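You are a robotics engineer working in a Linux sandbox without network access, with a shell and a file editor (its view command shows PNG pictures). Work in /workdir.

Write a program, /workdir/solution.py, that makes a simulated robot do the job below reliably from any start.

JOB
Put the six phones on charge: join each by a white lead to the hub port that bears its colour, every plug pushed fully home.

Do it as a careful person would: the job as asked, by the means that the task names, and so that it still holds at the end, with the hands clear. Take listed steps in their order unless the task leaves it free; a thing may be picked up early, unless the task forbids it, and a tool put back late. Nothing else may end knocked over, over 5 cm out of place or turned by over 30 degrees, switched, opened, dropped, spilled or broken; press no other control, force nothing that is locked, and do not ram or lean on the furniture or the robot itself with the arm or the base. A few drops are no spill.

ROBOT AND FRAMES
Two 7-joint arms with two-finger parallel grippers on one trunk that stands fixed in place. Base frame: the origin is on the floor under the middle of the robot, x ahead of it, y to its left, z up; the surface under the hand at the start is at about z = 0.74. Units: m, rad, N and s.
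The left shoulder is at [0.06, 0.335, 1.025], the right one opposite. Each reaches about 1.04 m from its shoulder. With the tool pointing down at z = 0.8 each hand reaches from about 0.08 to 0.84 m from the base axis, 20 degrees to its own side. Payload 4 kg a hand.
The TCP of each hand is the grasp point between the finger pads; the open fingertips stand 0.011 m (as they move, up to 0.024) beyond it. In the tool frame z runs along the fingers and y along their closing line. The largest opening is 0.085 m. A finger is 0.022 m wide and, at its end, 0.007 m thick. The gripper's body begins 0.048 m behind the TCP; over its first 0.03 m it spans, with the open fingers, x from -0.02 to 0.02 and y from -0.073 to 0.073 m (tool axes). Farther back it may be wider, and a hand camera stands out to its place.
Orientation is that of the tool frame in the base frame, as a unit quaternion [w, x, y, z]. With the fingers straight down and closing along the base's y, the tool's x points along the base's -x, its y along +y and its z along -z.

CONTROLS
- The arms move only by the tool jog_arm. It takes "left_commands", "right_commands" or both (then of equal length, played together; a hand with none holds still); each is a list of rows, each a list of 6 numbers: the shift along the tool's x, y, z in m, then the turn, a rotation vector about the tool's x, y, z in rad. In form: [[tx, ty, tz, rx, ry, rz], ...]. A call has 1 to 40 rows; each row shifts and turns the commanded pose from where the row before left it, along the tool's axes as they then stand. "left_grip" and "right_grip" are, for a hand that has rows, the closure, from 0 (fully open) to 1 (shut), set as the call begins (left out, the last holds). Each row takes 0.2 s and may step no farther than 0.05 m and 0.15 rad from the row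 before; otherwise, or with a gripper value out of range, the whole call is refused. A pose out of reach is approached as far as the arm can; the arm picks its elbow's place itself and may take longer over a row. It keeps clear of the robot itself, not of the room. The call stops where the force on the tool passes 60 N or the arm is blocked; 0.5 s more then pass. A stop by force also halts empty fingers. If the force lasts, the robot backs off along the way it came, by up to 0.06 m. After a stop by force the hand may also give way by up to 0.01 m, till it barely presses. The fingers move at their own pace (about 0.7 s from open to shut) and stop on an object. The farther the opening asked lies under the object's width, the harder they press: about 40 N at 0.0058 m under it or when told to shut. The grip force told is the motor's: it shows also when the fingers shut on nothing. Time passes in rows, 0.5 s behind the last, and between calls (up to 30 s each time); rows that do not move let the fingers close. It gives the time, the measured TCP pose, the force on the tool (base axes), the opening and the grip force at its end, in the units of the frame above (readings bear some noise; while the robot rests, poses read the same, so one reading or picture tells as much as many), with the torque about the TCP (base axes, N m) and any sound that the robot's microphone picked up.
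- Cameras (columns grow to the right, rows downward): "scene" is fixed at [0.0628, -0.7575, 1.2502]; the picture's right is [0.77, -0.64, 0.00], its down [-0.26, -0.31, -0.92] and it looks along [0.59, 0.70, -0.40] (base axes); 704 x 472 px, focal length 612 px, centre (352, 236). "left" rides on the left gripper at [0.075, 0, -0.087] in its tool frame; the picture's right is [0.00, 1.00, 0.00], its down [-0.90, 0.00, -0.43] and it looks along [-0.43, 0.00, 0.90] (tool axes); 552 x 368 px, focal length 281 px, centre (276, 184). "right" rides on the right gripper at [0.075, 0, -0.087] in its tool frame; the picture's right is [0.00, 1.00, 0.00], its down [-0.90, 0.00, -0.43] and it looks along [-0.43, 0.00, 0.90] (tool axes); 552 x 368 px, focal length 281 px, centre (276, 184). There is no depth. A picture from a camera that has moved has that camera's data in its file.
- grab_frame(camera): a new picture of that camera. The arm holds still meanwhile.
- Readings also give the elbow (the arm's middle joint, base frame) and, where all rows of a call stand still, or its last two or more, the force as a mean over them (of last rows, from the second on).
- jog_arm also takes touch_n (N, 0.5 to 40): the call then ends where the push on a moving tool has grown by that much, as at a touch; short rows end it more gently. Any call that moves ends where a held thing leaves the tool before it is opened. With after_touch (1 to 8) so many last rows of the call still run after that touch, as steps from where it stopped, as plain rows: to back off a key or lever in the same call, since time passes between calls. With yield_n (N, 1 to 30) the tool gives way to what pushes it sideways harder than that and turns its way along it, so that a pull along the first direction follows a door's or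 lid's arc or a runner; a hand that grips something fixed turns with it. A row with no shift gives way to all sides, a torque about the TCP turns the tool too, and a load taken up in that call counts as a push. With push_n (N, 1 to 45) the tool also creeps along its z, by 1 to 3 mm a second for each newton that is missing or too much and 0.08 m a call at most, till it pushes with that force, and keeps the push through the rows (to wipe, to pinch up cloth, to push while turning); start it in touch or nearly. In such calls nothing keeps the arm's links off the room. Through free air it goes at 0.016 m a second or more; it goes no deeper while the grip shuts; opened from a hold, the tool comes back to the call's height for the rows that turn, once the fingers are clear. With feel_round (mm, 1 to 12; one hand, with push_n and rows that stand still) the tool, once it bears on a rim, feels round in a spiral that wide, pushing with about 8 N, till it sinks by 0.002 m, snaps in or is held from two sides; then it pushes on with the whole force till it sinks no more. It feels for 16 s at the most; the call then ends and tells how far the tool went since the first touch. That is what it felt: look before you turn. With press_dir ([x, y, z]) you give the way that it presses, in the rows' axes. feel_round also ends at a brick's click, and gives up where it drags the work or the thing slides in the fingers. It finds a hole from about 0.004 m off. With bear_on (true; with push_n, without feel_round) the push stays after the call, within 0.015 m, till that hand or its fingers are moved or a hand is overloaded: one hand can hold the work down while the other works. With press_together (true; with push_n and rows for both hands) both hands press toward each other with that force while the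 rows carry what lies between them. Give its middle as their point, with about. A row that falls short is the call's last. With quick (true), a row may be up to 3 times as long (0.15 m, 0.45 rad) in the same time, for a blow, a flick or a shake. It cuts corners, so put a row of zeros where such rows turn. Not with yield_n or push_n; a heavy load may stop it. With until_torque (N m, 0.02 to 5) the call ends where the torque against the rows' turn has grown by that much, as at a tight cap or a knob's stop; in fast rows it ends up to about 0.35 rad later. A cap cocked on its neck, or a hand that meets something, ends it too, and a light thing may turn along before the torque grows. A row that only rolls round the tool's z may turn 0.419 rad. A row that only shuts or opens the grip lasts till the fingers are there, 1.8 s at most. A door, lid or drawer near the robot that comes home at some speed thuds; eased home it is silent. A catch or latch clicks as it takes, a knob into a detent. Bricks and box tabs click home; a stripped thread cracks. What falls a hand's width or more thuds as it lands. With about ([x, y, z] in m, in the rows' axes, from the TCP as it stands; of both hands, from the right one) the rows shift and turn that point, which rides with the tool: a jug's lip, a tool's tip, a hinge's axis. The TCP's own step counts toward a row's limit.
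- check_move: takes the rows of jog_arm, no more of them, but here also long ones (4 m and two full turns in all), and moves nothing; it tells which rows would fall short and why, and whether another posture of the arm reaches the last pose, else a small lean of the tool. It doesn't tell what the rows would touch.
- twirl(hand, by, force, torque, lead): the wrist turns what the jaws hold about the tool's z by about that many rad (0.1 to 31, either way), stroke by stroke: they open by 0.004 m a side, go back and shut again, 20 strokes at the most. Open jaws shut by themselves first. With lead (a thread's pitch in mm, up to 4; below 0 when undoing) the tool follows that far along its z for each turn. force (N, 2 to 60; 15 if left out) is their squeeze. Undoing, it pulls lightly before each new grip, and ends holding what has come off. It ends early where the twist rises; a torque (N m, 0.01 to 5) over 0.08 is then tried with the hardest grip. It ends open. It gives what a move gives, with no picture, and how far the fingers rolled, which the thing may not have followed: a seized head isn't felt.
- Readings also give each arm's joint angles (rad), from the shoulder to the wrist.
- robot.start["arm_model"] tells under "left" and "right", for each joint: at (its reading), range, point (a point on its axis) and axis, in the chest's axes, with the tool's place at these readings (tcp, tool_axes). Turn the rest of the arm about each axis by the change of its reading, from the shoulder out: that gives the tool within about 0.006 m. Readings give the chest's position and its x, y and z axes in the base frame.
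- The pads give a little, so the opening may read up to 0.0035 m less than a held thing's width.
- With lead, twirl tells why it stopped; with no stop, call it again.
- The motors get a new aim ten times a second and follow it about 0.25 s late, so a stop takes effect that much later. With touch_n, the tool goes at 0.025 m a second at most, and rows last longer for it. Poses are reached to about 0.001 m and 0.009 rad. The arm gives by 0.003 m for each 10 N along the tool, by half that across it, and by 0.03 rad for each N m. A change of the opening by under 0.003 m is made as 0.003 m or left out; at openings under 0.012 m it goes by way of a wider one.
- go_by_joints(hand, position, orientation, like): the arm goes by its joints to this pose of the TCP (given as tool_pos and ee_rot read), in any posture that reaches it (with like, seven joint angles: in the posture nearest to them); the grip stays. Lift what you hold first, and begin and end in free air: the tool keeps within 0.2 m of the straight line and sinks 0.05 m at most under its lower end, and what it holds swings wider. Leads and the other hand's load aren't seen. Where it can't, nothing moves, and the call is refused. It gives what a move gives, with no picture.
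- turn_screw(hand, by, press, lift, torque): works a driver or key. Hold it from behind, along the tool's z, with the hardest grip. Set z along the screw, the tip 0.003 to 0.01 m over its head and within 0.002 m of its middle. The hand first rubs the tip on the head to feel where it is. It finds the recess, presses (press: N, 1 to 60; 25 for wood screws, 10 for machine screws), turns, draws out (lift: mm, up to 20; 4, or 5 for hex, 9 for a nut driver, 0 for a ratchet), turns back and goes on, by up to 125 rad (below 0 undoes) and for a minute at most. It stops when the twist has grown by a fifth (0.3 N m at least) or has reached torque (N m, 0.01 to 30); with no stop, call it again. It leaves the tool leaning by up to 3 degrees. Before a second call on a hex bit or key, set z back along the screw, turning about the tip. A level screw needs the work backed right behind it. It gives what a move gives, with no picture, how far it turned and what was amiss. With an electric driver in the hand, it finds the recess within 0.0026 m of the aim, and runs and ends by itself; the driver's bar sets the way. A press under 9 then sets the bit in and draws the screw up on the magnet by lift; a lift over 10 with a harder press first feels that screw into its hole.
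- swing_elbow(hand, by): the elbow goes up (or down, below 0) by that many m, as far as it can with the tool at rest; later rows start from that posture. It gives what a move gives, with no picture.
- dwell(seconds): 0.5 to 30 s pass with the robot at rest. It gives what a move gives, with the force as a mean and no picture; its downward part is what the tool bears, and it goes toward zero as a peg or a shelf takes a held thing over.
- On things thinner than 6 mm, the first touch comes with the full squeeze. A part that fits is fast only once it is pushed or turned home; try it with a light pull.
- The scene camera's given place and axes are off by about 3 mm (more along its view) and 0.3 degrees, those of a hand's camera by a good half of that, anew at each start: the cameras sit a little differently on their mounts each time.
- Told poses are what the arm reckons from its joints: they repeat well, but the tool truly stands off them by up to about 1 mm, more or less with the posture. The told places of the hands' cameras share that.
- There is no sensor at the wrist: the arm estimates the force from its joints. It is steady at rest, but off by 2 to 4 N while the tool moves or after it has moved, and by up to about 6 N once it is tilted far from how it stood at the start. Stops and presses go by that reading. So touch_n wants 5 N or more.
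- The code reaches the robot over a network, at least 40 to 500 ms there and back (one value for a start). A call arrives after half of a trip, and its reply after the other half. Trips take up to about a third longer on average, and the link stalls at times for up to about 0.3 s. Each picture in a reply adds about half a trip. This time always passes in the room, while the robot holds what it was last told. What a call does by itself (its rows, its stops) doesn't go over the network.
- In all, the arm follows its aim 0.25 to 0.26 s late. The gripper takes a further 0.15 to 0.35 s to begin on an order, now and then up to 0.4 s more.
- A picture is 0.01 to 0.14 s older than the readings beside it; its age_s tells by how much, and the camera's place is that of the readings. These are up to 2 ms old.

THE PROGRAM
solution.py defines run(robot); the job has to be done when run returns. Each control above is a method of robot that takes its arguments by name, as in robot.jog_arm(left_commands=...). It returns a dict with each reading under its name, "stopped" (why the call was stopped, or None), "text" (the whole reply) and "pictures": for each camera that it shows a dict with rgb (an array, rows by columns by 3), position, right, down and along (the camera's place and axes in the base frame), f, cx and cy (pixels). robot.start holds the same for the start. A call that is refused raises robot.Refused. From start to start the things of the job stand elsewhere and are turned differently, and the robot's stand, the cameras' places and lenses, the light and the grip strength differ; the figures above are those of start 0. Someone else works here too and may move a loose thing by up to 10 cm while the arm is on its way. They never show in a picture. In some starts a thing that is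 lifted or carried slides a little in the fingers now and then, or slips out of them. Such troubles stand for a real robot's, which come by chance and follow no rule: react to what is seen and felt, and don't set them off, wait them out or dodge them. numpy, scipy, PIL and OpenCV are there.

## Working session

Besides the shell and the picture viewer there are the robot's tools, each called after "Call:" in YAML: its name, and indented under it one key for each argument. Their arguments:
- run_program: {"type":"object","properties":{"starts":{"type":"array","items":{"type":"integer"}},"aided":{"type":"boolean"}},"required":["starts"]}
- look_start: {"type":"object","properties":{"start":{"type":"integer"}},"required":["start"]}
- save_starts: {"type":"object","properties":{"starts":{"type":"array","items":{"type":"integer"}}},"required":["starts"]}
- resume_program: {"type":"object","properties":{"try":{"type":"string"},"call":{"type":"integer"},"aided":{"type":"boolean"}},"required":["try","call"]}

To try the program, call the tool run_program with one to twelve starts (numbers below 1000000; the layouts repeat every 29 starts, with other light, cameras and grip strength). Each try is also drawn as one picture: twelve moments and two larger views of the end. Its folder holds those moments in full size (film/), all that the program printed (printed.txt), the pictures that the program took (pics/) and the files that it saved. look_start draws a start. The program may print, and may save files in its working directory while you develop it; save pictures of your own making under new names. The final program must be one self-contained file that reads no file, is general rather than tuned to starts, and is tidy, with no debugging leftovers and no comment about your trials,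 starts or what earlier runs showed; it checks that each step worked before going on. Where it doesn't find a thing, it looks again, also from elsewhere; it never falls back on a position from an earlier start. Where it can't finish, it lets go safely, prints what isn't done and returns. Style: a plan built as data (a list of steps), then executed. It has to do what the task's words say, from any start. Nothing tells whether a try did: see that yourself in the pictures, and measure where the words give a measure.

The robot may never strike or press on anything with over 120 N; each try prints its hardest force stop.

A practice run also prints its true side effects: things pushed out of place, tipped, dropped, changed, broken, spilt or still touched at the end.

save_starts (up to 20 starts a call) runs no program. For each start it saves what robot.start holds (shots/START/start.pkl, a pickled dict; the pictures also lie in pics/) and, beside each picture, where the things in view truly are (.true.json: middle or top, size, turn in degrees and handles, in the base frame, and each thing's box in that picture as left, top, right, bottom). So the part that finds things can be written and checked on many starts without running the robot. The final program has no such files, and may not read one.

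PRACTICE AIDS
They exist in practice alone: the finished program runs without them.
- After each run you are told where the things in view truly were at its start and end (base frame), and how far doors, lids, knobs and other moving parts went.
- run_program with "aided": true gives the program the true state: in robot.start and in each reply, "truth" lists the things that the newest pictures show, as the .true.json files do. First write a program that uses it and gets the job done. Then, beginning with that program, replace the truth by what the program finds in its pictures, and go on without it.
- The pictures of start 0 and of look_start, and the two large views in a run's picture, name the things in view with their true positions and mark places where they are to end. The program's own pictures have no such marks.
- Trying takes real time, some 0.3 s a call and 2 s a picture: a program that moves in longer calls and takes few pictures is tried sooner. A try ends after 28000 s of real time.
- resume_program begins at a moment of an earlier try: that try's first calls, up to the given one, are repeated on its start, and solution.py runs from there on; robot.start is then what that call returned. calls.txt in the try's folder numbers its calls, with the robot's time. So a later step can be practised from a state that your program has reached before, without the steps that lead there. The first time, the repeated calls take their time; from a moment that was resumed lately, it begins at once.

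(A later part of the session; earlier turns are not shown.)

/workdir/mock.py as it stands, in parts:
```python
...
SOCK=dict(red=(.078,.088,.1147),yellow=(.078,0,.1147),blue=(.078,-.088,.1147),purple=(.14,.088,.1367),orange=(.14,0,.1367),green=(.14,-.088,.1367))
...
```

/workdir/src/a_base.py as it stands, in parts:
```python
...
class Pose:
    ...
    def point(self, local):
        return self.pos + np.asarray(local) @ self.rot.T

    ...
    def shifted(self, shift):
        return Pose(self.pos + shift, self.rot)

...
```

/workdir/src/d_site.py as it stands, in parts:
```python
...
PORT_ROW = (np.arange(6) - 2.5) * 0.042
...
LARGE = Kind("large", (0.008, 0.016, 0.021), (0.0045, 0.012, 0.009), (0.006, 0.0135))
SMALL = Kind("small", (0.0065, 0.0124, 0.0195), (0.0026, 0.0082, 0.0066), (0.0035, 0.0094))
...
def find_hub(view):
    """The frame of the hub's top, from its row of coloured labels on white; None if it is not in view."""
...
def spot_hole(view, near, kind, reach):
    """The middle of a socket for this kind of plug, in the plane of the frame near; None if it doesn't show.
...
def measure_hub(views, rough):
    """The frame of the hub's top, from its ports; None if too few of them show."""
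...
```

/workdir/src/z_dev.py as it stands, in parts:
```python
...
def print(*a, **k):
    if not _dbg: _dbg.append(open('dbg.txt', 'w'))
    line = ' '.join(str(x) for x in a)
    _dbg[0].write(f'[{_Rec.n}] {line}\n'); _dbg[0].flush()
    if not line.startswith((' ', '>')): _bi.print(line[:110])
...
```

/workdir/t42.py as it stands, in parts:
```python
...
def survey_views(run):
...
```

```bash
cd /workdir && sed -n 1,330p src/g_job.py
```

```text
# ---------------------------------------------------------------- the job

LEAN = 35               # of the fingers from the axis of a plug that is held for plugging in
MOST_LEAN = 42
DOWNWARD = underhand(0, 0)
PAD_CORNER = vec(PAD_HALF, 0, FINGER_END)
FRONT = -0.1            # the free strip in front of the hub
HANG_HEIGHT = 0.06      # of a hanging plug while it is taken
CARRY_HEIGHT = 0.19     # of a hanging plug while it is carried
CROSS_HEIGHT = 0.34     # of both plugs while a lead is carried over the phones
APPROACH = vec(0.02, 0, 0.085), vec(0, 0, 0.025)    # where a held plug stops on its way to a socket
HOVER = 6 * MM
MOUTH = 1.25 * MM       # a tip that is deeper than this has entered a socket
DITHER = ((0, 0), (0, 0), (0.8, 0), (-0.8, 0), (0, 0.7), (0, -0.7), (1.6, 0), (-1.6, 0))
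OVERLOOKS = ((0.2, 0.26), (0.3, 0.1), (0, 0.24))
# The room that a seated plug and the start of its cord take up over a socket.
SEATED = {LARGE: ((-0.008, -0.008, 0), (0.008, 0.008, 0.03)), SMALL: ((-0.02, -0.012, 0), (0.02, 0.04, 0.06))}


def held_at(lean):
    """A plug held for plugging in, in the tool frame: the pads' lowest corners lie just behind its front face."""
    return Pose(PAD_CORNER + 4 * MM * turn(Y, lean) @ Z, turn(Y, lean))


def lean_of(plug):
    """The angle from the fingers to the plug that they hold."""
    return float(np.degrees(np.arctan2(plug.rot[0, 2], plug.rot[2, 2])))


def pitch_of(plug):
    """By how much the tip of a hanging plug is raised toward the plug's x."""
    return float(np.degrees(np.arctan2(plug.rot[2, 0], -plug.rot[2, 2])))


def grip_for(hand, plug, lean=LEAN):
    """The tool's pose for taking a hanging plug, clear of its cord and of the table."""
    pitch = pitch_of(plug)
    lean = min(max(lean, 32 + pitch), hand.most_lean)
    return plug * held_at(np.clip(lean, 24 + pitch, 65 + pitch)).inverse()


def picked_off_table(hand):
    return lean_of(hand.plug) > 50


def hanging_from(hand, rot, place):
    """The pose, with these tool axes, from which a hand lets the free plug of its lead hang at a place."""
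    out = -rot @ hand.plug.rot[:, 2]
    bend = np.arccos(np.clip(-out[2], -1, 1))
    aside = 0.036 * np.sin(bend / 2) + 0.031 * np.sin(bend)
    drop = LEAD_LENGTH + 0.022 - 0.036 * (1 - np.cos(bend / 2)) - 0.031 * (1 - np.cos(bend))
    return Pose(place - rot @ hand.plug.pos - aside * unit(out * vec(1, 1, 0) + 1e-9) + drop * Z, rot)


class Job:
    def __init__(self, robot):
        self.rig = Rig(robot)
        self.hub = self.table = None
        self.links, self.link = [], None
        self.not_leads = []     # blocks that are passed over in the search for loose plugs
        self.bare = set()       # overlooks from which no plug was seen
        self.tried = []         # places where a hand has reached for a plug
        self.attempt = 0        # how often the present step has been tried before
        self.pops_checked = 0

    def facing(self, hand):
        """The heading in which a hand points across the table at the other one."""
        return bearing(self.hub.rot[:, 0]) - 90 * hand.side

    def before_robot(self, x, y, z):
        """A place over the table, with x counted from the hub and y from the middle of the robot."""
        return self.table.point([x, self.table.local(np.zeros(3))[1] + y, z])

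    def reaches_socket(self, hand, held):
        """Whether a hand reaches its next socket with a plug held at this pose."""
        mouth = Pose(self.link.holes[hand.kind], self.hub.rot @ DOWNWARD) * held.inverse()
        return len(hand.arm.postures(mouth)[0]) > 0

    def turn_to(self, link):
        self.link = link
        for hand in self.rig.hands:
            leans = (lean for lean in range(MOST_LEAN, 28, -1) if self.reaches_socket(hand, held_at(lean + 2)))
            hand.most_lean = next(leans, 28)

    def well_held(self, hand):
        """Whether a hand holds its plug so that it can push it home."""
        if hand.plug is None or hand.doubtful:
            return False
        across, _, behind = hand.plug.local(PAD_CORNER) / MM
        return (-6 < across < 8.5 and -9 < behind < -1.2 and 22 < lean_of(hand.plug) < MOST_LEAN + 2
                and self.reaches_socket(hand, hand.plug))

    # ------------------------------------------------------------ looking round

    def measure_cameras(self):
        for hand in self.rig.hands:
            hand.look()
            for x in (0.35, 0.45, 0.55):
                if hand.mount is CAMERA:
                    hand.look_down(vec(x, 0.35 * hand.side, 1.27))

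    def survey(self):
        left, right = self.rig.hands
        self.measure_cameras()
        right.go(Pose(vec(0.42, -0.36, 1.15), right.pose.rot))
        for eye in ((0.42, 0, 1.27), (0.5, -0.08, 1.22), (0.36, 0.1, 1.22)):
            rough = find_hub(left.look_down(vec(*eye) + 0.01 * self.attempt * Y))
            if rough is None:
                continue
            views = []
            for x, y in ((0.03, -0.07), (0.03, 0.07), (0.06, 0), (0, 0.02)):
                views.append(left.look_down(rough.point([x, y, 0.42])))
                hub = len(views) > 1 and measure_hub(views, rough)
                sockets = find_sockets(views, hub) if hub else []
                links = len(sockets) == len(PORT_ROW) and read_colours(views, hub, sockets)
                if links:
                    self.hub, self.table, self.links = hub, hub.shifted(-HUB_HEIGHT * Z), links
                    self.map_obstacles()
                    return
        raise Setback("the hub and the six phones were not found")

    def map_obstacles(self):
        tops = np.array([self.table.local(link.holes[SMALL]) for link in self.links])
        low, high = tops.min(0), tops.max(0)
        phones = [Block(self.table, (x - 0.007, y - 0.04, 0), (x + 0.007, y + 0.04, z), 0.03) for x, y, z in tops]
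        hub = Block(self.table, (-0.04, -0.137, 0), (0.023, 0.137, HUB_HEIGHT), 0.03)
        rack = Block(self.table, (low[0] - 0.025, low[1] - 0.05, 0), (high[0] + 0.035, high[1] + 0.05, 0.07), 0.03)
        seated = [Block(Pose(link.holes[kind], self.hub.rot), *SEATED[kind], 0.02)
                  for link in self.links for kind in link.plugged]
        self.not_leads = [hub, *phones, *seated, Block(self.table, (-0.02, -0.153, 0), (0.005, 0.153, 0.006), 0)]
        self.rig.blocks = [TRUNK, hub, rack, *phones, *seated, Block(self.table, (-1, -1, -0.2), (1, 1, 0), 0.02),
                           Block(self.table, (0.45, -1, 0), (1, 1, 2), 0.03)]

    def pops_heard(self):
        return sum("pop" in sound for sound in self.rig.sounds)

    def look_for_empty_sockets(self):
        """After a plug was heard to come out, find out which."""
        left, right = self.rig.hands
        self.park(right)
        views = [left.look_down(self.hub.point([x, y, 0.46])) for x, y in ((0.03, -0.07), (0.06, 0), (0.03, 0.07))]
        for link in self.links:
            link.plugged = {kind for kind in link.plugged
                            if locate_hole(views, Pose(link.holes[kind], self.hub.rot), kind, 0.005) is None}
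        self.pops_checked = self.pops_heard()
        self.map_obstacles()

    def park(self, hand):
        hand.go_any([Pose(self.before_robot(x, y * hand.side, z), underhand(self.facing(hand), LEAN))
                     for y, z in ((0.3, 0.36), (0.38, 0.38), (0.45, 0.42)) for x in (0, 0.1)])

    def hands_clear(self):
        return all(abs(hand.pose.pos[1]) > 0.28 and self.table.local(hand.pose.pos)[2] > 0.3 for hand in self.rig.hands)

    def draw_back(self):
        for hand in self.rig.hands:
            self.park(hand)

    def let_go(self):
        """Lay what the hands still hold on the strip in front of the hub, and draw them back."""
        for hand in sorted((hand for hand in self.rig.hands if hand.plug), key=lambda hand: hand.pose.pos[2]):
            with contextlib.suppress(Setback):
                if not hand.other.plug:
                    self.park(hand.other)
                    rots = underhand(self.facing(hand), LEAN), overhand(self.facing(hand), 20)
                    hand.go_any([Pose(self.table.point([FRONT, y * hand.side, 0.06]), rot)
                                 for y in (0.1, 0) for rot in rots], stray=0.08)
            with contextlib.suppress(Setback):
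                self.let_hang(hand)
        with contextlib.suppress(Setback):
            self.draw_back()

    # ------------------------------------------------------------ picking a lead up

    def pinch_pose(self, place, heading, tilt):
        """The tool's pose for taking a lying plug by its narrow sides, fingertips on the table."""
        rot = overhand(heading, tilt)
        corner = vec(*place[:2], self.table.pos[2]) - (0.011 - tilt * 0.0002) * along(heading)
        return Pose(corner - rot @ vec(-PAD_HALF, 0, FINGER_END), rot)

    def best_tilt(self, hand, plug):
        """How awkward a lying plug is to take, and with what tilt of the fingers it is least so."""
        planner = hand.planner(alone=True, opening=0.03)
        pinches = {tilt: self.pinch_pose(plug.pos, plug.heading, tilt).shifted(2 * MM * Z) for tilt in (0, 15, 30)}
        return min((planner.effort(pinch, pinch.backed(0.08)) + tilt / 100, tilt) for tilt, pinch in pinches.items())

    def tries_at(self, plug):
        return sum(norm(plug.pos - place) < 0.015 for place in self.tried)

    def drawbacks(self, hand, plug):
        """What speaks against taking this plug next. Outer leads go first, lest they be swept off the table."""
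        outward = hand.side * self.table.local(plug.pos)[1]
        return (0.3 * min(self.best_tilt(hand, plug)[0], 7) + 3 * plug.crowding + 4 * max(0, 0.4 - outward)
                + 3 * (outward < 0) + 4.5 * (plug.score < 0.8) + 2.5 * (plug.kind is not hand.kind)
                + 1.2 * self.tries_at(plug))

    def overlook(self, hand, x, y):
        """Look down on a part of the table on a hand's side; give the plugs there, each with its drawbacks."""
        self.park(hand.other)
        hand.open_to(FULL_OPENING)
        try:
            view = hand.look_down(self.table.point([x, y * hand.side, 0.41]), 12)
        except NoWay:
            return []
        area = self.table.shifted(self.hub.rot @ vec(x - 0.04, (y - 0.03) * hand.side, 0))
        plugs = lying_plugs(view, area, 0.22, 0.27, self.not_leads)
        print('  plugs', hand.name, (x, y), *[f'{p.kind.name[0]}{self.table.local(p.pos)[:2].round(3)} {p.heading:.0f} {p.score:.2f} {p.crowding:.2f} c{self.drawbacks(hand, p):.2f};' for p in plugs])  # DEV
        return [(self.drawbacks(hand, plug), hand, plug) for plug in plugs]

    def choose_plug(self):
        """Look for a plug on the table, on the left side first; give the hand that is to take it, and the plug."""
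        best, bare = (np.inf, None, None), set(self.bare)
        for again, hand in itertools.product((False, True), self.rig.hands):
            for spot in OVERLOOKS:
                if ((hand, spot) in bare) == again and best[0] > 2.3:
                    choices = self.overlook(hand, *spot)
                    best = min([best] + choices, key=lambda choice: choice[0])
                    if all(choice[0] > 4.5 for choice in choices):
                        self.bare.add((hand, spot))
            if best[0] <= 4.5:
                break
        if best[1] is None:
            raise Setback("no loose lead was found")
        return best[1:]

    def come_down(self, hand, pose):
        """Go to a little short of a pose on the table, if need be from straight above."""
        try:
            hand.go(pose.backed(0.08), then=pose)
        except NoWay:
            above = [pose.backed(0.08).shifted(z * Z) for z in (0.14, 0.08, 0.2)]
            hand.go_by_way_of(above, pose.backed(0.08), 0.15, None, pose)

    def look_closer(self, hand, plug):
        """A lying plug as the hand sees it from just above."""
        near = Pose(vec(*plug.pos[:2], self.table.pos[2]), np.eye(3))
        seen = [other for other in lying_plugs(hand.look(), near, 0.03, 0.03, self.not_leads)
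                if other.kind is plug.kind and abs(wrap(other.heading - plug.heading)) < 25]
        if not seen:
            raise Setback("the plug is not where it was")
        return min(seen, key=lambda other: norm(other.pos - plug.pos))

    def pick_up(self):
        """Take a lead by the plug that belongs to the hand on its side, or bring such a plug within reach.

        A plug that the fingers can't get round is drawn free; a lead of which only the other plug shows is laid out."""
        hand, plug = self.choose_plug()
        tries, (effort, tilt) = self.tries_at(plug), self.best_tilt(hand, plug)
        self.tried.append(plug.pos)
        self.park(hand.other)
        if np.isinf(effort) or (tries + (plug.crowding > 0.45)) % 2:
            return self.drag_free(hand, plug)
        self.pinch(hand, plug, tilt, (4.5 if tries else 2.8) * MM)
        self.tried = [place for place in self.tried if norm(place - plug.pos) > 0.1]
        if plug.kind is not hand.kind:
            self.lay_out(hand)

    def pinch(self, hand, plug, tilt, leeway):
        """Take a lying plug, unless something stops the fingertips more than leeway above the table."""
        gape = plug.kind.body[1] + 0.012
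        hand.open_to(gape)
        pinch = self.pinch_pose(plug.pos, plug.heading, tilt)
        self.come_down(hand, pinch)
        plug = self.look_closer(hand, plug)
        pinch = self.pinch_pose(plug.pos, plug.heading, tilt)
        hand.jog(pinch.backed(0.03))
        hand.jog(pinch.shifted(9 * MM * Z))
        hand.nudge(-0.016 * Z, step=1.5 * MM, touch_n=7)
        standoff = hand.pose.pos[2] - pinch.pos[2]
        print('   pinch', hand.name, plug.kind.name, tilt, round(standoff * 1e3, 1))  # DEV
        hand.nudge(1.5 * MM * Z)
        lying = Pose(plug.pos + plug.kind.body[2] / 2 * along(plug.heading), underhand(plug.heading, 90))
        if standoff < leeway and not hand.grip(lying, plug.kind):
            print('   width', hand.opening)  # DEV
            hand.release(gape)
        hand.jog(hand.pose.backed(0.08))
        if not hand.plug:
            raise Setback("the fingers could not get round the plug")

    def ways_out(self, hand, plug):
        """Shifts that bring a lying plug to a free place within reach, the best first."""
        sheet = Sheet(Pose(plug.pos, np.eye(3)), 0.16, 0.16, 2 * MM)
        white = plug.view.flatten(sheet, np.clip(whiteness(plug.view, self.not_leads) / 0.3, 0, 1))
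        clutter = sheet.mean(white, (0.05, 0.05))

        def drawbacks(way):
            x, y, _ = self.table.local(plug.pos + way)
            if not (FRONT < x < 0.33 and abs(y) < 0.38):
                return np.inf
            path = clutter[tuple((sheet.middle + np.linspace(0, way[:2], 5)[1:] / sheet.step).astype(int).T)]
            effort = self.best_tilt(hand, replace(plug, pos=plug.pos + way))[0]
            return 0.3 * effort + 10 * path[-1] + 5 * path.mean() + 5 * norm(way) - 0.2 * unit(way) @ along(plug.heading)

        ways = [length * along(heading) for length in (0.04, 0.08, 0.12) for heading in range(0, 360, 45)]
        costs = [drawbacks(way) for way in ways]
        return [ways[k] for k in np.argsort(costs) if np.isfinite(costs[k])]

    def drag_free(self, hand, plug):
        """Draw a lying plug to a better place, with the shut fingertips on its top."""
        hand.open_to(0)
        top = vec(*plug.pos[:2], self.table.pos[2] + plug.kind.body[0])
        rots = [(lean, overhand(self.facing(hand) + aside * hand.side, lean))
                for lean in (25, 5, -20) for aside in (0, 30, 60, 90, -30)]
        presses = hand.ranked([Pose(top - rot @ vec(-np.sign(lean) * PAD_HALF, 0, FINGER_END), rot)
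                               for lean, rot in rots])
        planner = hand.planner()
        for way, press in itertools.product(self.ways_out(hand, plug)[:6], presses[:8]):
            if np.isfinite(planner.effort(press.backed(0.08), *(press.shifted(share * way) for share in (0, 0.5, 1)))):
                with contextlib.suppress(NoWay):
                    self.come_down(hand, press)
                    break
        else:
            raise Setback("there is no room to draw the plug free")
        press = press.shifted((self.look_closer(hand, plug).pos - plug.pos) * (1, 1, 0))
        hand.jog(press.shifted(8 * MM * Z))
        hand.nudge(-0.016 * Z, step=1.5 * MM, touch_n=6)
        print('   drag', hand.name, plug.kind.name, way.round(2), round((hand.pose.pos - press.pos)[2] * 1e3, 1))  # DEV
        hand.nudge(-2.5 * MM * Z)
        hand.nudge(way, step=4 * MM, touch_n=15)
        hand.jog(hand.pose.backed(0.08))
        self.bare.clear()

    def carry(self, hand, spots, rots):
        """Let the free plug of a hanging lead hover over one of these spots, as high as need be or as it goes."""
        hand.go_first([pose for height in (CARRY_HEIGHT, 0.12, HANG_HEIGHT) for pose in hand.ranked(
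            [hanging_from(hand, rot, self.table.point([x, y, height])) for x, y in spots for rot in rots])], stray=0.06)

    def lift_lead(self, hand):
        """Raise a held plug till the lead hangs free; off the table, midway between the phones and the table's side."""
        x, y, z = self.table.local(hand.pose.pos)
```

```bash
cd /workdir && sed -n 331,650p src/g_job.py
```

```text
        rots = [underhand(self.facing(hand), lean) for lean in (5, 20, LEAN)]
        if picked_off_table(hand):
            rots = [overhand(-hand.side * heading, lean) for lean in (70, 85, 50) for heading in (45, 20, 0)]
            if x > FRONT / 2 or abs(y) > 0.2:
                x, y = np.clip(x, 0.03, 0.15), np.sign(y) * np.clip(abs(y), 0.24, 0.3)
            if z < 0.15:
                hand.go_any([Pose(self.table.point([x, y, 0.16]), overhand(-hand.side * heading, lean))
                             for lean in (20, 5) for heading in (20, 0, 45)], stray=0.08)
        self.carry(hand, [(x - back, y) for back in (0, 0.08, -0.08)], rots)

    def lay_out(self, hand):
        """Lay the lead that one hand holds down beside the phones, straight, and let go of it."""
        self.lift_lead(hand)
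        heading, y = bearing(self.hub.rot[:, 0]), 0.3 * hand.side
        hand.go_any([hanging_from(hand, overhand(heading, lean), self.table.point([x, y, 0.02]))
                     for x in (-0.04, 0.02) for lean in (70, 50, 85)], stray=0.06)
        hand.go_any([Pose(self.table.point([0.14, y, 0.27]), overhand(heading, lean)) for lean in (45, 25)], stray=0.06)
        hand.go_any([self.pinch_pose(self.table.point([x, y, 0]), heading, tilt).shifted(0.02 * Z)
                     for x in (0.27, 0.2) for tilt in (15, 30)], stray=0.06)
        self.let_hang(hand)
        self.bare.clear()

    # ------------------------------------------------------------ taking a hanging plug

    def grip_at(self, taker, place):
        return Pose(place, underhand(self.facing(taker), 0)) * held_at(LEAN).inverse()

    def lookout(self, taker, place, aside):
        """A pose from which the camera sees a hanging plug against the table."""
        heading = self.facing(taker) + aside * taker.side
        rot = underhand(heading, 25)
        return Pose(place + 0.17 * (Z - along(heading)) - rot @ CAMERA, rot)

    def station_for(self, taker):
        """A free place in front of the hub where this hand can take a hanging plug; another at each attempt."""
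        planner = taker.planner(alone=True, opening=0.04)

        def effort(place):
            grip = self.grip_at(taker, place)
            aside = min(planner.effort(self.lookout(taker, place, angle)) + (angle < 0) for angle in (35, -35))
            return planner.effort(grip, self.lookout(taker, place, 0)) + aside + 3 * abs(place[1])

        places = sorted((self.before_robot(FRONT, y, HANG_HEIGHT) for y in np.arange(-0.16, 0.17, 0.04)), key=effort)
        return places[self.attempt % 4]

    def holding_pose(self, holder, place):
        rot = overhand(self.facing(holder), 70) if picked_off_table(holder) else underhand(self.facing(holder), 5)
        return hanging_from(holder, rot, place)

    def hand_over(self):
        """Let the lead hang from the hand that holds it, and take its free plug with the other."""
        holder = next(hand for hand in self.rig.hands if hand.plug)
        station = self.station_for(holder.other)
        hold = self.holding_pose(holder, station)
        self.park(holder.other)
        if norm(holder.pose.pos - hold.pos) > 0.13:
            self.lift_lead(holder)
            x, y, _ = self.table.local(holder.pose.pos)
            if x > 0 and abs(y) > 0.16:
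                self.carry(holder, [(x, np.sign(y) * 0.22) for x in (FRONT, -0.05, 0)], (hold.rot, holder.pose.rot))
            self.carry(holder, [self.table.local(station)[:2]], [hold.rot])
        holder.go(hold, stray=0.03)
        self.take(holder.other, station)

    def grip_anew(self):
        """Let the plug that is not well held hang from the other hand, and take it again."""
        first = min(self.rig.hands, key=lambda hand: (self.well_held(hand), hand.pose.pos[2]))
        second, station = first.other, self.station_for(first)
        rolled = first.pose.pos[2] > second.pose.pos[2] + 0.3 and picked_off_table(first)
        if max(self.table.local(hand.pose.pos)[0] for hand in self.rig.hands) > 0.02:
            self.rig.go_together({hand: self.raised(hand.pose) for hand in self.rig.hands})
            self.rig.go_together({hand: self.raised(self.grip_at(hand, station + 0.14 * hand.side * Y))
                                  for hand in self.rig.hands})
        elif rolled:
            rot = underhand(self.facing(first), np.clip(lean_of(first.plug) - 55, 5, LEAN))
            first.go(Pose(second.pose.pos + vec(0, 0.22 * first.side, 0.2), rot), stray=0.08,
                     tether=(second.pose.pos, 0.42))
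        rot = underhand(self.facing(first), LEAN)
        self.rig.go_together({second: self.holding_pose(second, station),
                              first: Pose(station + 0.03 * Z - rot @ first.plug.pos, rot)}, span=0.41)
        self.let_hang(first)
        if rolled:
            self.turn_lead(second, station, station, 40 * first.side)
        self.take(first, station)

    def let_hang(self, hand):
        hand.release(0.05)
        hand.jog(hand.pose.backed(0.06).shifted(0.03 * Z))

    def turn_lead(self, holder, place, station, degrees):
        """Turn the plug that hangs at a place, as far as the arm can, and bring it to the station."""
        holder.go_first([holder.pose.turned(turn(Z, share * degrees), place).shifted(station - place)
                         for share in (1, 0.8, 0.6, 0.4, 0)], stray=0.04)

    def sight_hanging(self, taker, station):
        planner = taker.planner()
        aside = min((35, -35), key=lambda angle: planner.effort(self.lookout(taker, station, angle)) + (angle < 0))
        views = []
        for angle in (aside, 0):
            taker.go(self.lookout(taker, station, angle), stray=0.05, then=self.grip_at(taker, station))
            self.rig.wait(1 if views else 4)
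            views.append(taker.look())
        plug = hanging_plug(views, station, taker.kind)
        if plug is None:
            raise Setback("the hanging plug was not seen")
        return plug, views

    def present(self, taker, station):
        """Have the other hand turn and shift the lead till its plug hangs handily; give it, and pictures of it."""
        def effort(plug):
            return taker.planner().effort(grip_for(taker, plug).backed(0.04), grip_for(taker, plug))

        for turns in range(4):
            plug, views = self.sight_hanging(taker, station)
            yaw = wrap(bearing(plug.rot[:, 1]) - 90 - self.facing(taker))
            near = (np.abs(plug.pos - station) < (0.04, 0.06, 0.03)).all()
            if abs(yaw) < 35 + 5 * turns and near and np.isfinite(effort(plug)):
                return plug, views
            best = min((-25, -10, 10, 25), key=lambda goal: abs(goal) / 25 + abs(goal - yaw) / 100
                       + effort(Pose(station, turn(Z, goal - yaw) @ plug.rot)))
            print('   presenting anew', round(yaw), best, (plug.pos - station).round(3))  # DEV
            self.turn_lead(taker.other, plug.pos, station, best - yaw)
        raise Setback("the plug does not hang handily")

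    def close_in(self, taker, plug):
        """Bring the open fingers round a hanging plug; give its pose then, and the share of it that shows.

        Where the plug backs away, the hand is pushing its cord and has to lean more."""
        for lean in (LEAN, MOST_LEAN):
            taker.jog(grip_for(taker, plug, lean), step=0.01)
            seen, share = follow_hanging(taker.look(), taker.kind, plug)
            self.report('near', seen, taker.kind, share)  # DEV
            backed = -plug.local(seen.pos)[0]
            if backed < 3.5 * MM:
                break
            print('   pushed', round(backed * 1e3, 1))  # DEV
        grip = grip_for(taker, seen, lean).shifted(backed * plug.rot[:, 0] * (backed > 3.5 * MM))
        if share > 0.35 and norm(grip.pos - taker.pose.pos) > 2 * MM:
            taker.jog(grip, step=5 * MM)
        return seen, share

    def catch(self, taker, station):
        taker.open_to(0.04)
        plug, views = self.present(taker, station)
        taker.go(grip_for(taker, plug).backed(0.04), stray=0.03, then=grip_for(taker, plug))
        plug, share = refit_hanging(views + [taker.look()], taker.kind, plug)
        self.report('near', plug, taker.kind, share)  # DEV
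        if share > 0.4:
            plug, share = self.close_in(taker, plug)
        if share <= 0.35 or not taker.grip(plug, taker.kind):
            print('   width', taker.opening)  # DEV
            self.let_hang(taker)
            raise Setback("the fingers missed the hanging plug")
        self.check_grip(taker)

    def straighten(self, hand):
        """Bend the cord behind a plug that has just been caught against its kink, and pull it taut."""
        plug, hold = hand.pose * hand.plug, hand.other.pose
        lean = np.clip(lean_of(hand.plug) + np.clip(pitch_of(plug), -30, 30), 20, 72)
        rot = underhand(bearing(plug.rot[:, 1]) - 90, lean)
        hand.go(Pose(plug.pos + 0.035 * Z - rot @ hand.plug.pos, rot), stray=0.03)
        felt = hand.other.nudge(0.13 * Z, step=4 * MM, touch_n=6)
        print('   straighten', round(pitch_of(plug)), round(lean), (hand.other.pose.pos - hold.pos).round(3), bool(felt['stopped']))  # DEV
        hand.other.jog(hold.shifted(0.015 * Z))

    def take(self, taker, station):
        """Take the plug that hangs at the station, tip first."""
        for _ in range(4):
            self.catch(taker, station)
            if self.well_held(taker):
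                return
            self.straighten(taker)
            self.let_hang(taker)
        raise Setback("the plug could not be taken tip first")

    def check_grip(self, hand):
        """Measure how a hand holds its plug; give the picture."""
        view = hand.look()
        plug, share = follow_plug(view, hand.kind, hand.pose * hand.plug, 16)
        self.report('held', plug, hand.kind, share, hand)  # DEV
        hand.plug = hand.pose.inverse() * plug
        return view

    # ------------------------------------------------------------ plugging in

    def tool_for(self, hand, hole):
        """The tool's pose with the held plug's tip just at the mouth of a hole."""
        return Pose(hole + hand.kind.tip[2] * Z, self.hub.rot @ DOWNWARD) * hand.plug.inverse()

    def feel_rim(self, hand, hole):
        """Touch the top beside a socket with the held plug; give the tool's pose there."""
        beside = self.hub.rot @ vec(0, -0.021 if hand.kind is LARGE else -0.017, 0)
        hand.jog(self.tool_for(hand, hole).shifted(beside + 7 * MM * Z), step=0.01)
        felt = hand.nudge(-0.016 * Z, step=MM, touch_n=6)["stopped"]
        touching = hand.pose
        print('   touch', ((hand.tip - hole - beside) * 1e3).round(1), hand.force, bool(felt))  # DEV
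        hand.nudge((HOVER + 2 * MM) * Z, step=3 * MM)
        if not felt:
            hand.doubtful = self.attempt > 0
            raise Setback("the top beside the socket was not felt")
        return touching

    def aim(self, hand, hole, touching):
        """Look at a socket and at the tip from just above; give the socket's place as the tip has to meet it."""
        def on_rim(place):
            sight = place - self.tool_for(hand, place).shifted(HOVER * Z).point(hand.mount)
            return place + sight * ((touching * hand.plug).point(hand.kind.tip[2] * Z)[2] - place[2]) / sight[2]

        over = self.tool_for(hand, on_rim(hole))
        hand.jog(over.shifted(HOVER * Z), step=0.01)
        view = self.check_grip(hand)
        seen = spot_hole(view, Pose(on_rim(hole), self.hub.rot), hand.kind, 0.005)
        print('   aim', None if seen is None else ((seen - on_rim(hole)) * 1e3).round(1), round(spot_hole.c, 2))  # DEV
        return on_rim(hole) if seen is None else seen

    def press(self, hand, hole):
        """Push the held plug down and ease off again; tell whether it snapped home, and how deep it went."""
        rest, heard, pushed, snapped = hand.force, len(self.rig.sounds), 0, False
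        depth, force = hole[2] - hand.tip[2], 0
        first_depth = depth
        while force < (12 if depth < MOUTH else 52) and pushed < 0.09 and not (snapped and force > 15):
            aside = 0.6 * (hole - hand.tip) if depth < MOUTH else 0.15 * MM * (hand.force - rest)
            down = 3 * MM if depth < MOUTH else 4 * MM
            hand.nudge(vec(*aside[:2], -down), step=2 * MM)
            pushed += down
            depth, force = hole[2] - hand.tip[2], hand.force[2] - rest[2]
            snapped = any("snap" in sound for sound in self.rig.sounds[heard:])
            print('    push', ((hand.tip - hole) * 1e3).round(1), (hand.force - rest).round())  # DEV
        hand.nudge(max(pushed + first_depth - depth - 1.5 * MM, 0) * Z, step=4 * MM)
        return snapped, depth

    def push_home(self, hand, hole):
        """Push the held plug into a hole; tell whether it went home. A tip that meets the rim is lifted off.

        Where the plug stops short deep in the hole, the fingers take it farther back and push again."""
        hand.settle(self.tool_for(hand, hole).shifted(1.5 * MM * Z))
        snapped, depth = self.press(hand, hole)
        if not snapped and depth > hand.kind.tip[2] - 3.5 * MM:
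            print('   STUCK')  # DEV
            plug = hand.pose * hand.plug
            hand.release(hand.kind.body[1] + 0.006)
            hand.nudge(3.5 * MM * Z, step=2 * MM)
            if not hand.grip(plug, hand.kind):
                raise Slipped("the plug got away at the socket")
            snapped, depth = self.press(hand, hole)
            snapped = snapped or abs(depth - hand.kind.tip[2]) < MM
        if not snapped:
            hand.nudge((depth + HOVER + 2 * MM) * Z, step=2 * MM)
        return snapped

    def plug_in(self, hand, tether):
        hole, views = self.link.holes[hand.kind], []
        for shift in APPROACH:
            mouth = self.tool_for(hand, hole)
            if norm(mouth.pos + shift - hand.pose.pos) > 3 * MM:
                hand.go(mouth.shifted(shift), stray=0.04, tether=tether, then=mouth)
            views.append(self.check_grip(hand))
        seen = locate_hole(views, Pose(hole, self.hub.rot), hand.kind, 0.008)
        print('   hole', None if seen is None else ((seen - hole) * 1e3).round(1))  # DEV
        hole, felt_with = hole if seen is None else seen, None
        for dither in DITHER:
            for _ in range(3):
                if felt_with is None or norm(hand.plug.pos - felt_with.pos) > MM:
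                    felt_with, touching = hand.plug, self.feel_rim(hand, hole)
                    hole = self.aim(hand, hole, touching)
            if self.push_home(hand, hole + self.hub.rot @ vec(*dither, 0) * MM):
                break
            hole = self.aim(hand, hole, touching)
        else:
            hand.doubtful = True
            raise Setback("the plug did not go in")
        self.link.plugged.add(hand.kind)
        self.map_obstacles()
        hand.release(hand.kind.body[1] + 0.012)
        hand.jog(hand.pose.backed(0.07))
        hand.look()  # DEV

    def raised(self, pose):
        return Pose(vec(*pose.pos[:2], self.table.pos[2] + CROSS_HEIGHT), pose.rot)

    def cross_over(self, goals):
        """Lift the lead in both hands, carry it over the things on the table, and lower it to these poses."""
        low = min(self.rig.hands, key=lambda hand: hand.pose.pos[2])
        if self.hub.local(low.pose.pos)[0] < FRONT / 2:
            self.rig.go_together({hand: self.raised(self.grip_at(hand, low.pose.pos + 0.14 * hand.side * Y))
                                  for hand in self.rig.hands})
        self.rig.go_together({hand: self.raised(goal) for hand, goal in goals.items()})
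        self.rig.go_together(goals)

    def plug_phone(self):
        left, right = self.rig.hands
        socket = self.link.holes[SMALL]
        beside = self.hub.local(socket)[1] + 0.24
        wait = left.ranked([Pose(self.hub.point([x, beside, 0.24]), self.hub.rot @ underhand(heading, LEAN))
                            for x in (0.04, 0.1) for heading in (-60, -90)], alone=True)[0]
        self.cross_over({left: wait, right: self.tool_for(right, socket).shifted(APPROACH[0])})
        self.plug_in(right, (left.pose.pos, LEAD_SPAN))

    def plug_hub(self):
        left, right = self.rig.hands
        self.park(right)
        port, tether = self.link.holes[LARGE], (self.link.holes[SMALL], 0.36)
        mouth = self.tool_for(left, port)
        above = [Pose(port + self.hub.rot @ vec(-0.01, 0, z), self.hub.rot @ underhand(heading, lean))
                 for z in (0.22, 0.18) for heading in (0, -30, -60) for lean in (LEAN, 15)]
        left.go_by_way_of(above, mouth.shifted(APPROACH[0]), 0.05, tether, mouth)
        self.plug_in(left, tether)
        left.go_any([left.pose.shifted(vec(0, y, z)) for y in (0, 0.06) for z in (0.16, 0.1)], stray=0.04)

    def unplug(self):
        raise Setback("the free plug was dropped")
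```

```bash
cd /workdir && cat src/h_plan.py src/z_dev.py; cat ed.py; cat t42.py; cat dev.py
```

```text
# ---------------------------------------------------------------- the plan

MOST_ATTEMPTS = 10


@dataclass
class Step:
    name: str
    done: object    # tells whether the step's aim holds
    do: object
    attempts: int = 0


def steps_for(job, number):
    """The steps that join one port to the phone of its colour."""
    left, right = job.rig.hands

    def plugged():
        return job.links[number].plugged

    def both_in():
        return plugged() == {SMALL, LARGE}

    steps = [
        ("turn to it", lambda: both_in() or job.link is job.links[number], lambda: job.turn_to(job.links[number])),
        ("take back a lead that hangs loose", lambda: not plugged() or both_in() or left.plug, job.unplug),
        ("pick a lead up", lambda: plugged() or left.plug or right.plug, job.pick_up),
        ("take its other plug", lambda: plugged() or (left.plug and right.plug), job.hand_over),
        ("hold both plugs tip first", lambda: plugged() or all(map(job.well_held, job.rig.hands)), job.grip_anew),
        ("plug it into the phone", plugged, job.plug_phone),
        ("plug it into the hub", both_in, job.plug_hub),
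    ]
    return [Step(f"port {number + 1}: {name}", done, do) for name, done, do in steps]


def make_plan(job):
    return [
        Step("find the hub and the phones", lambda: job.links, job.survey),
        *(step for number in range(len(PORT_ROW)) for step in steps_for(job, number)),
        Step("see that no plug has come out", lambda: job.pops_checked == job.pops_heard(), job.look_for_empty_sockets),
        Step("draw the hands back", job.hands_clear, job.draw_back),
    ]


def execute(job, plan):
    """Do the first step whose aim doesn't hold, till all hold. Give the step that could not be done, if any."""
    while True:
        step = next((step for step in plan if not step.done()), None)
        if step is None or step.attempts == MOST_ATTEMPTS:
            return step
        job.attempt = step.attempts
        step.attempts += 1
        print('>', step.name, job.rig.reading['t']); _snap(job)  # DEV
        try:
            step.do()
        except Setback as setback:
            print(f"{step.name}: {setback}")
        else:
            for hand in job.rig.hands:
                hand.arm.refused.clear()


def run(robot):
    job = Job(robot)
    job = _resumed(job)  # DEV
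    failed = execute(job, make_plan(job))
    if failed is None:
        print("All six phones are on charge.")
        print(job.rig.reading['t'])  # DEV
        return
    if job.links:
        job.let_go()
    missing = [link.colour for link in job.links if len(link.plugged) < 2] if job.links else HUES
    print(f"Not done: {failed.name}. Phones that are not on charge: {', '.join(missing) or 'none'}.")


# ---- development shim
import pickle as _pk, time as _tm, traceback as _tb, builtins as _bi, sys as _sys
_dbg = []
def print(*a, **k):
    if not _dbg: _dbg.append(open('dbg.txt', 'w'))
    line = ' '.join(str(x) for x in a)
    _dbg[0].write(f'[{_Rec.n}] {line}\n'); _dbg[0].flush()
    if not line.startswith((' ', '>')): _bi.print(line[:110])
class _Rec:
    n = 0
    def __init__(s, r):
        s._r = r; s.start = r.start; s.Refused = r.Refused; s.f = open('log.pkl', 'wb'); _pk.dump(('start', {}, r.start), s.f)
        s.truth = r.start.get('truth')
    def __getattr__(s, name):
        def f(**k):
            _Rec.n += 1
            try: rep = getattr(s._r, name)(**k)
            except s._r.Refused as e:
                _pk.dump((name, k, str(e)), s.f); s.f.flush(); print('   REFUSED', name, str(e)[:150]); raise
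            d = dict(rep)
            if name != 'grab_frame': d.pop('pictures', None); d.pop('truth', None)
            else: d['pictures'] = {c: dict(p, rgb=cv2.imencode('.png', p['rgb'])[1]) for c, p in d['pictures'].items()}
            _pk.dump((name, k, d), s.f); s.f.flush()
            if rep.get('truth') is not None: s.truth = rep['truth']
            if rep.get('stopped') and 'touch_n' not in k: print('   STOPPED', name, rep['stopped'][:150])
            return rep
        return f
def _true(self, kind, near, r=.1):
    T=[x for x in (self.rig.robot.truth or []) if x['name'].startswith(kind.name) and x['centre'][2]>.755 and norm(np.array(x['centre'])-near)<r]
    return min(T,key=lambda x:norm(np.array(x['centre'])-near)) if T else None
def _report(self, what, plug, kind, share, hand=None):
    c=plug.point([0,0,-.011]);x=_true(self,kind,c,.03);o=''
    if x: o=f"err {((c-x['centre'])*1e3).round(1)} yaw {wrap(bearing(plug.rot[:,1])-x['yaw'],180):.0f} tilt {np.degrees(np.arccos(-plug.rot[2,2])):.0f}/{x.get('tilt')}"
    if hand: p=hand.pose.inverse()*plug;o+=f" moved {((p.pos-hand.plug.pos)*1e3).round(1)} grip {(p.local(PAD_CORNER)*1e3).round(1)} lean {lean_of(p):.0f}"
    print('   ',what,round(share,2),o)
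Job.report=_report
_sight=Job.sight_hanging
def _sh(self,taker,station):
    try: p,views=_sight(self,taker,station)
    except NoWay: raise
    except Setback:
        x=_true(self,taker.kind,station)
        print('   unseen',round(hanging_plug.share,2),x and (((np.array(x['centre'])-.011*Z-station)*1e3).round(),x['yaw'],x.get('tilt')));raise
    d=p.rot.T@-Z;print('   hang',taker.name,((p.pos-station)*1e3).round(),'ypr',np.round([wrap(bearing(p.rot[:,1])-90-self.facing(taker)),pitch_of(p),np.degrees(np.arcsin(d[1]))]))
    self.report('far',p,taker.kind,hanging_plug.share)
    return p,views
Job.sight_hanging=_sh
_run = run
def run(robot):
    np.set_printoptions(precision=4, suppress=True, linewidth=170)
    try: _run(_Rec(robot))
    except Exception: print('ERROR', _tb.format_exc()); _tb.print_exc(file=_sys.stdout)
def _restore(robot, run, call):
    f = open(f'/workdir/runs/{run}/log.pkl', 'rb'); st = {}
    for i in range(call + 1):
        r = _pk.load(f)[2]
        if not isinstance(r, str): st.update(r)
    st.update(robot.start); robot.start = st
def _pp(p): return None if p is None else (p.pos, p.rot)
def _snap(job):
    if not job.links: return
    d = dict(hub=_pp(job.hub), holes={(l.colour, k.name): p for l in job.links for k, p in l.holes.items()}, plugged=[(l.colour, k.name) for l in job.links for k in l.plugged], tried=job.tried,
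             bare=[(h.name, s) for h, s in job.bare], hands=[(h.mount, _pp(h.plug)) for h in job.rig.hands])
    with open('state.pkl', 'ab') as f: _pk.dump((_Rec.n, d), f)
def _resume(robot, run, call):
    _restore(robot, run, call); f = open(f'/workdir/runs/{run}/state.pkl', 'rb'); job = Job(robot); K = dict(large=LARGE, small=SMALL)
    while f.peek(1):
        n, x = _pk.load(f)
        if n <= call: d = x
    job.hub = Pose(*d['hub']); job.table = job.hub.shifted(-HUB_HEIGHT * Z); job.tried = d['tried']
    job.bare = {(getattr(job.rig, h), s) for h, s in d['bare']}
    job.links = [Link(c, {K[k]: d['holes'][c, k] for k in K}, {K[k] for k in K if (c, k) in d['plugged']}) for c in sorted(HUES, key=lambda c: -d['holes'][c, 'large'][1])]
    job.map_obstacles()
    for h, (m, p) in zip(job.rig.hands, d['hands']): h.mount, h.plug = m, p and Pose(*p)
    return job
def _resumed(job):
    return _setup(job.rig.robot) if '_setup' in globals() else job
def sub(f,a,b,n=1):
    s=open(f).read(); assert s.count(a)>=1,(f,a); assert n==0 or s.count(a)==n,(f,a,s.count(a)); open(f,'w').write(s.replace(a,b))
def cut(f,a,b,new):
    s=open(f).read(); i=s.index(a); j=s.index(b,i+1) if b else len(s); open(f,'w').write(s[:i]+new+s[j:])
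G,H,F,E,B='src/g_job.py','src/h_plan.py','src/f_hand.py','src/e_plugs.py','src/b_arm.py'
from dev import *
from mock import SOCK
import dev
def survey_views(run):
    f=open(run+'/log.pkl','rb');st={};out=[];m=None
    for i in range(16):
        n,k,r=pickle.load(f)
        if isinstance(r,str): continue
        st.update(r)
        if n=='grab_frame' and k['camera']=='left':
            p=r['pictures']['left'];p['rgb']=cv2.imdecode(p['rgb'],1);T=toolpose(st,'left')
            if m is None: m=find_mount(p,T)
            out.append(View(p,T.point(m)))
    return out
if __name__=='__main__':
  for run in ('runs/026_start14','runs/026_start15'):
    V=survey_views(run);vs=V[2:4];hub=measure_hub(vs,find_hub(V[1]));ims=[]
    for c,p in SOCK.items():
        fr=Pose(hub.point(p),hub.rot);o=[]
        for v in vs:
            sheet=Sheet(fr,.012,.03,MM);flat=v.flatten(sheet,saturation(v.rgb))
            around=[sheet.mean(flat,(0.005,0.01),(0,y)) for y in (-.013,.013)]+[sheet.mean(flat,(0.0015,0.012),(x,0))+.1 for x in (-.0042,.0042)]
            m=tuple(sheet.middle);sc=np.min(around,0)-sheet.mean(flat,(0.004,0.01))
            h=spot_hole(v,fr,SMALL,.004)
            o.append(f"{np.round([a[m] for a in around],2)} in {sheet.mean(flat,(0.004,0.01))[m]:.2f} best {sc[m[0]-2:m[0]+3,m[1]-2:m[1]+3].max():.2f} hole {spot_hole.c:.2f}")
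            ims.append(v.flatten(Sheet(fr,.012,.022,.25*MM)))
        print(c,*o)
    if '14' in run: A=ims
  mont(A+ims,6)
import glob,pickle,time,sys,json
exec(''.join(open(f).read() for f in sorted(glob.glob('/workdir/src/[a-y]_*.py'))))
np.set_printoptions(precision=4,suppress=True,linewidth=170)
def load(run,pics=True):
    out=[];f=open(run+'/log.pkl','rb')
    while True:
        try: out.append(pickle.load(f))
        except EOFError: return out
        r=out[-1][2]
        if pics and not isinstance(r,str):
            for p in (r.get('pictures') or {}).values():
                if p['rgb'].ndim<3: p['rgb']=cv2.imdecode(p['rgb'],1)
def toolpose(d,h):
    q=d[h+'_ee_rot'];return Pose(np.array(d[h+'_tool_pos']),Rotation.from_quat([*q[1:],q[0]]).as_matrix())
def views(run):
    "all pictures of a run: (call number, hand, View, readings, truth)"
    L=load(run);st=dict(L[0][2]);out=[];mount={}
    for i,(n,k,r) in enumerate(L):
        if isinstance(r,str): continue
        st.update(r)
        if n=='grab_frame' and k['camera']!='scene':
            h=k['camera'];T=toolpose(st,h);shot=r['pictures'][h]
            if mount.get(h) is None and st[h+'_width']>.084: mount[h]=find_mount(shot,T)
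            m=mount.get(h)
            out.append((i,h,View(shot,T.point(CAMERA if m is None else m)),dict(st),r.get('truth')))
    return out
def mont(ims,cols,f='v/m1.png',scale=1,names=None):
    ims=[cv2.resize(np.clip(i if i.ndim==3 else np.dstack([i]*3),0,255).astype(np.uint8),None,fx=scale,fy=scale,interpolation=cv2.INTER_CUBIC if scale>=1 else cv2.INTER_AREA)[...,::-1].copy() for i in ims]
    h=max(i.shape[0] for i in ims);w=max(i.shape[1] for i in ims)
    W=np.zeros((h*((len(ims)+cols-1)//cols),w*min(cols,len(ims)),3),np.uint8)
    for k,i in enumerate(ims):
        if names: cv2.putText(i,str(names[k]),(3,13),0,0.45,(0,255,255),1)
        W[k//cols*h:k//cols*h+i.shape[0],k%cols*w:k%cols*w+i.shape[1]]=i
    cv2.imwrite(f,W)
def shots(run):
    "pictures of a resumed run: (call, hand, rgb, readings, truth)"
    L=load(run);st=dict(L[0][2]);out=[]
    for i,(n,k,r) in enumerate(L):
        if isinstance(r,str): continue
        st.update(r)
        if n=='grab_frame': out.append((i,k['camera'],r['pictures'][k['camera']]['rgb'],dict(st),r.get('truth')))
    return out
def draw(view,kind,pose,half=45,scale=3,tip=True):
    c=view.project(pose.point([0,0,-.011])).round().astype(int)
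    M=np.float32([[scale,0,-(c[0]-half)*scale],[0,scale,-(c[1]-half)*scale]])
    im=cv2.warpAffine(np.clip(view.rgb,0,255).astype(np.uint8),M,(2*half*scale,)*2,flags=cv2.INTER_CUBIC)
    a,b,n,_=plug_outline(kind,pose.local(view.eye));P=(a+b)/2
    t,w,l=kind.tip
    for p in view.project(pose.point(P))@M[:,:2].T+M[:,2]: cv2.circle(im,tuple((p*16).astype(int)),16,(255,0,0),-1,cv2.LINE_AA,4)
    for p in view.project(pose.point([[t/2,w/2,l],[t/2,-w/2,l]]))@M[:,:2].T+M[:,2]: cv2.circle(im,tuple((p*16).astype(int)),16,(0,255,0),-1,cv2.LINE_AA,4)
    return im
def angles(p):
    "yaw of the wide axis, pitch, roll"
    d=p.rot.T@-Z
    return np.round([bearing(-p.rot[:,0]),np.degrees(np.arcsin(d[0])),np.degrees(np.arcsin(d[1]))],1)
```

```bash
cd /workdir && export OMP_NUM_THREADS=1 OPENBLAS_NUM_THREADS=1 && cp -r src src_old4 && ls runs | grep -E '^02[3-6]' | tr '\n' ' ' && cat > t44.py <<'EOF'
from t42 import *
runs=[r for r in sorted(glob.glob('runs/02[56]_start*'))]
for run in runs:
    try: V=survey_views(run)
    except Exception as e: print(run,'x',e); continue
    if len(V)<4: print(run,'few'); continue
    vs=V[2:4];rough=find_hub(V[1]);hub=measure_hub(vs,rough)
    if hub is None: print(run,'nohub'); continue
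    cs=[];bg=[];cl=[];bl=[]
    for c,p in SOCK.items():
        for v in vs:
            fr=Pose(hub.point(p),hub.rot)
            spot_hole(v,fr,SMALL,.004);cs.append(spot_hole.c)
            for y in (-.02,.02):
                spot_hole(v,fr.shifted(y*Y),SMALL,.004);bg.append(spot_hole.c)
    for y in PORT_ROW:
        for v in vs:
            spot_hole(v,hub.shifted(y*Y),LARGE,.012);cl.append(spot_hole.c)
    for y in (-3.5*.042,3.5*.042):
        for v in vs:
            spot_hole(v,hub.shifted(y*Y),LARGE,.012);bl.append(spot_hole.c)
    print(run,'small',np.round([min(cs),np.median(cs)],2),'bg',round(max(bg),2),'large',np.round([min(cl),np.median(cl)],2),'bg',round(max(bl),2),'rough',((rough.pos-hub.pos)*1e3).round())
EOF
python3 t44.py
```

```text
023_start2 024_start16 025_start16 026_start13 026_start14 026_start15 026_start18 026_start19 026_start20 026_start29 026_start32 026_start34 026_start35 026_start41 026_start45 runs/025_start16 small [0.19 0.24] bg 0.01 large [0.23 0.23] bg 0.04 rough [ 0. -0. -0.]
runs/026_start13 small [0.35 0.45] bg 0.02 large [0.39 0.43] bg 0.05 rough [ 0. -1. -2.]
runs/026_start14 small [0.11 0.14] bg 0.01 large [0.14 0.14] bg 0.03 rough [ 1. -1.  1.]
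runs/026_start15 small [0.23 0.36] bg 0.01 large [0.29 0.32] bg 0.05 rough [-0. -1. -3.]
runs/026_start18 small [0.12 0.14] bg 0.01 large [0.15 0.15] bg 0.04 rough [ 1. -0.  1.]
runs/026_start19 small [0.27 0.33] bg 0.01 large [0.26 0.29] bg 0.04 rough [-0. -0.  2.]
runs/026_start20 small [0.25 0.3 ] bg 0.01 large [0.27 0.29] bg 0.06 rough [ 0. -0.  2.]
runs/026_start29 small [0.26 0.38] bg 0.01 large [0.33 0.35] bg 0.1 rough [-0. -0. -2.]
runs/026_start32 small [0.23 0.31] bg 0.01 large [0.26 0.29] bg 0.07 rough [ 0. -0.  0.]
runs/026_start34 small [0.37 0.47] bg 0.01 large [0.38 0.46] bg 0.07 rough [ 0.  0. -0.]
runs/026_start35 small [0.27 0.4 ] bg 0.01 large [0.31 0.36] bg 0.08 rough [-0. -1. -2.]
runs/026_start41 small [0.2  0.24] bg 0.01 large [0.23 0.23] bg 0.04 rough [0. 0. 1.]
runs/026_start45 small [0.27 0.35] bg 0.01 large [0.27 0.29] bg 0.05 rough [-0. -1.  2.]
```

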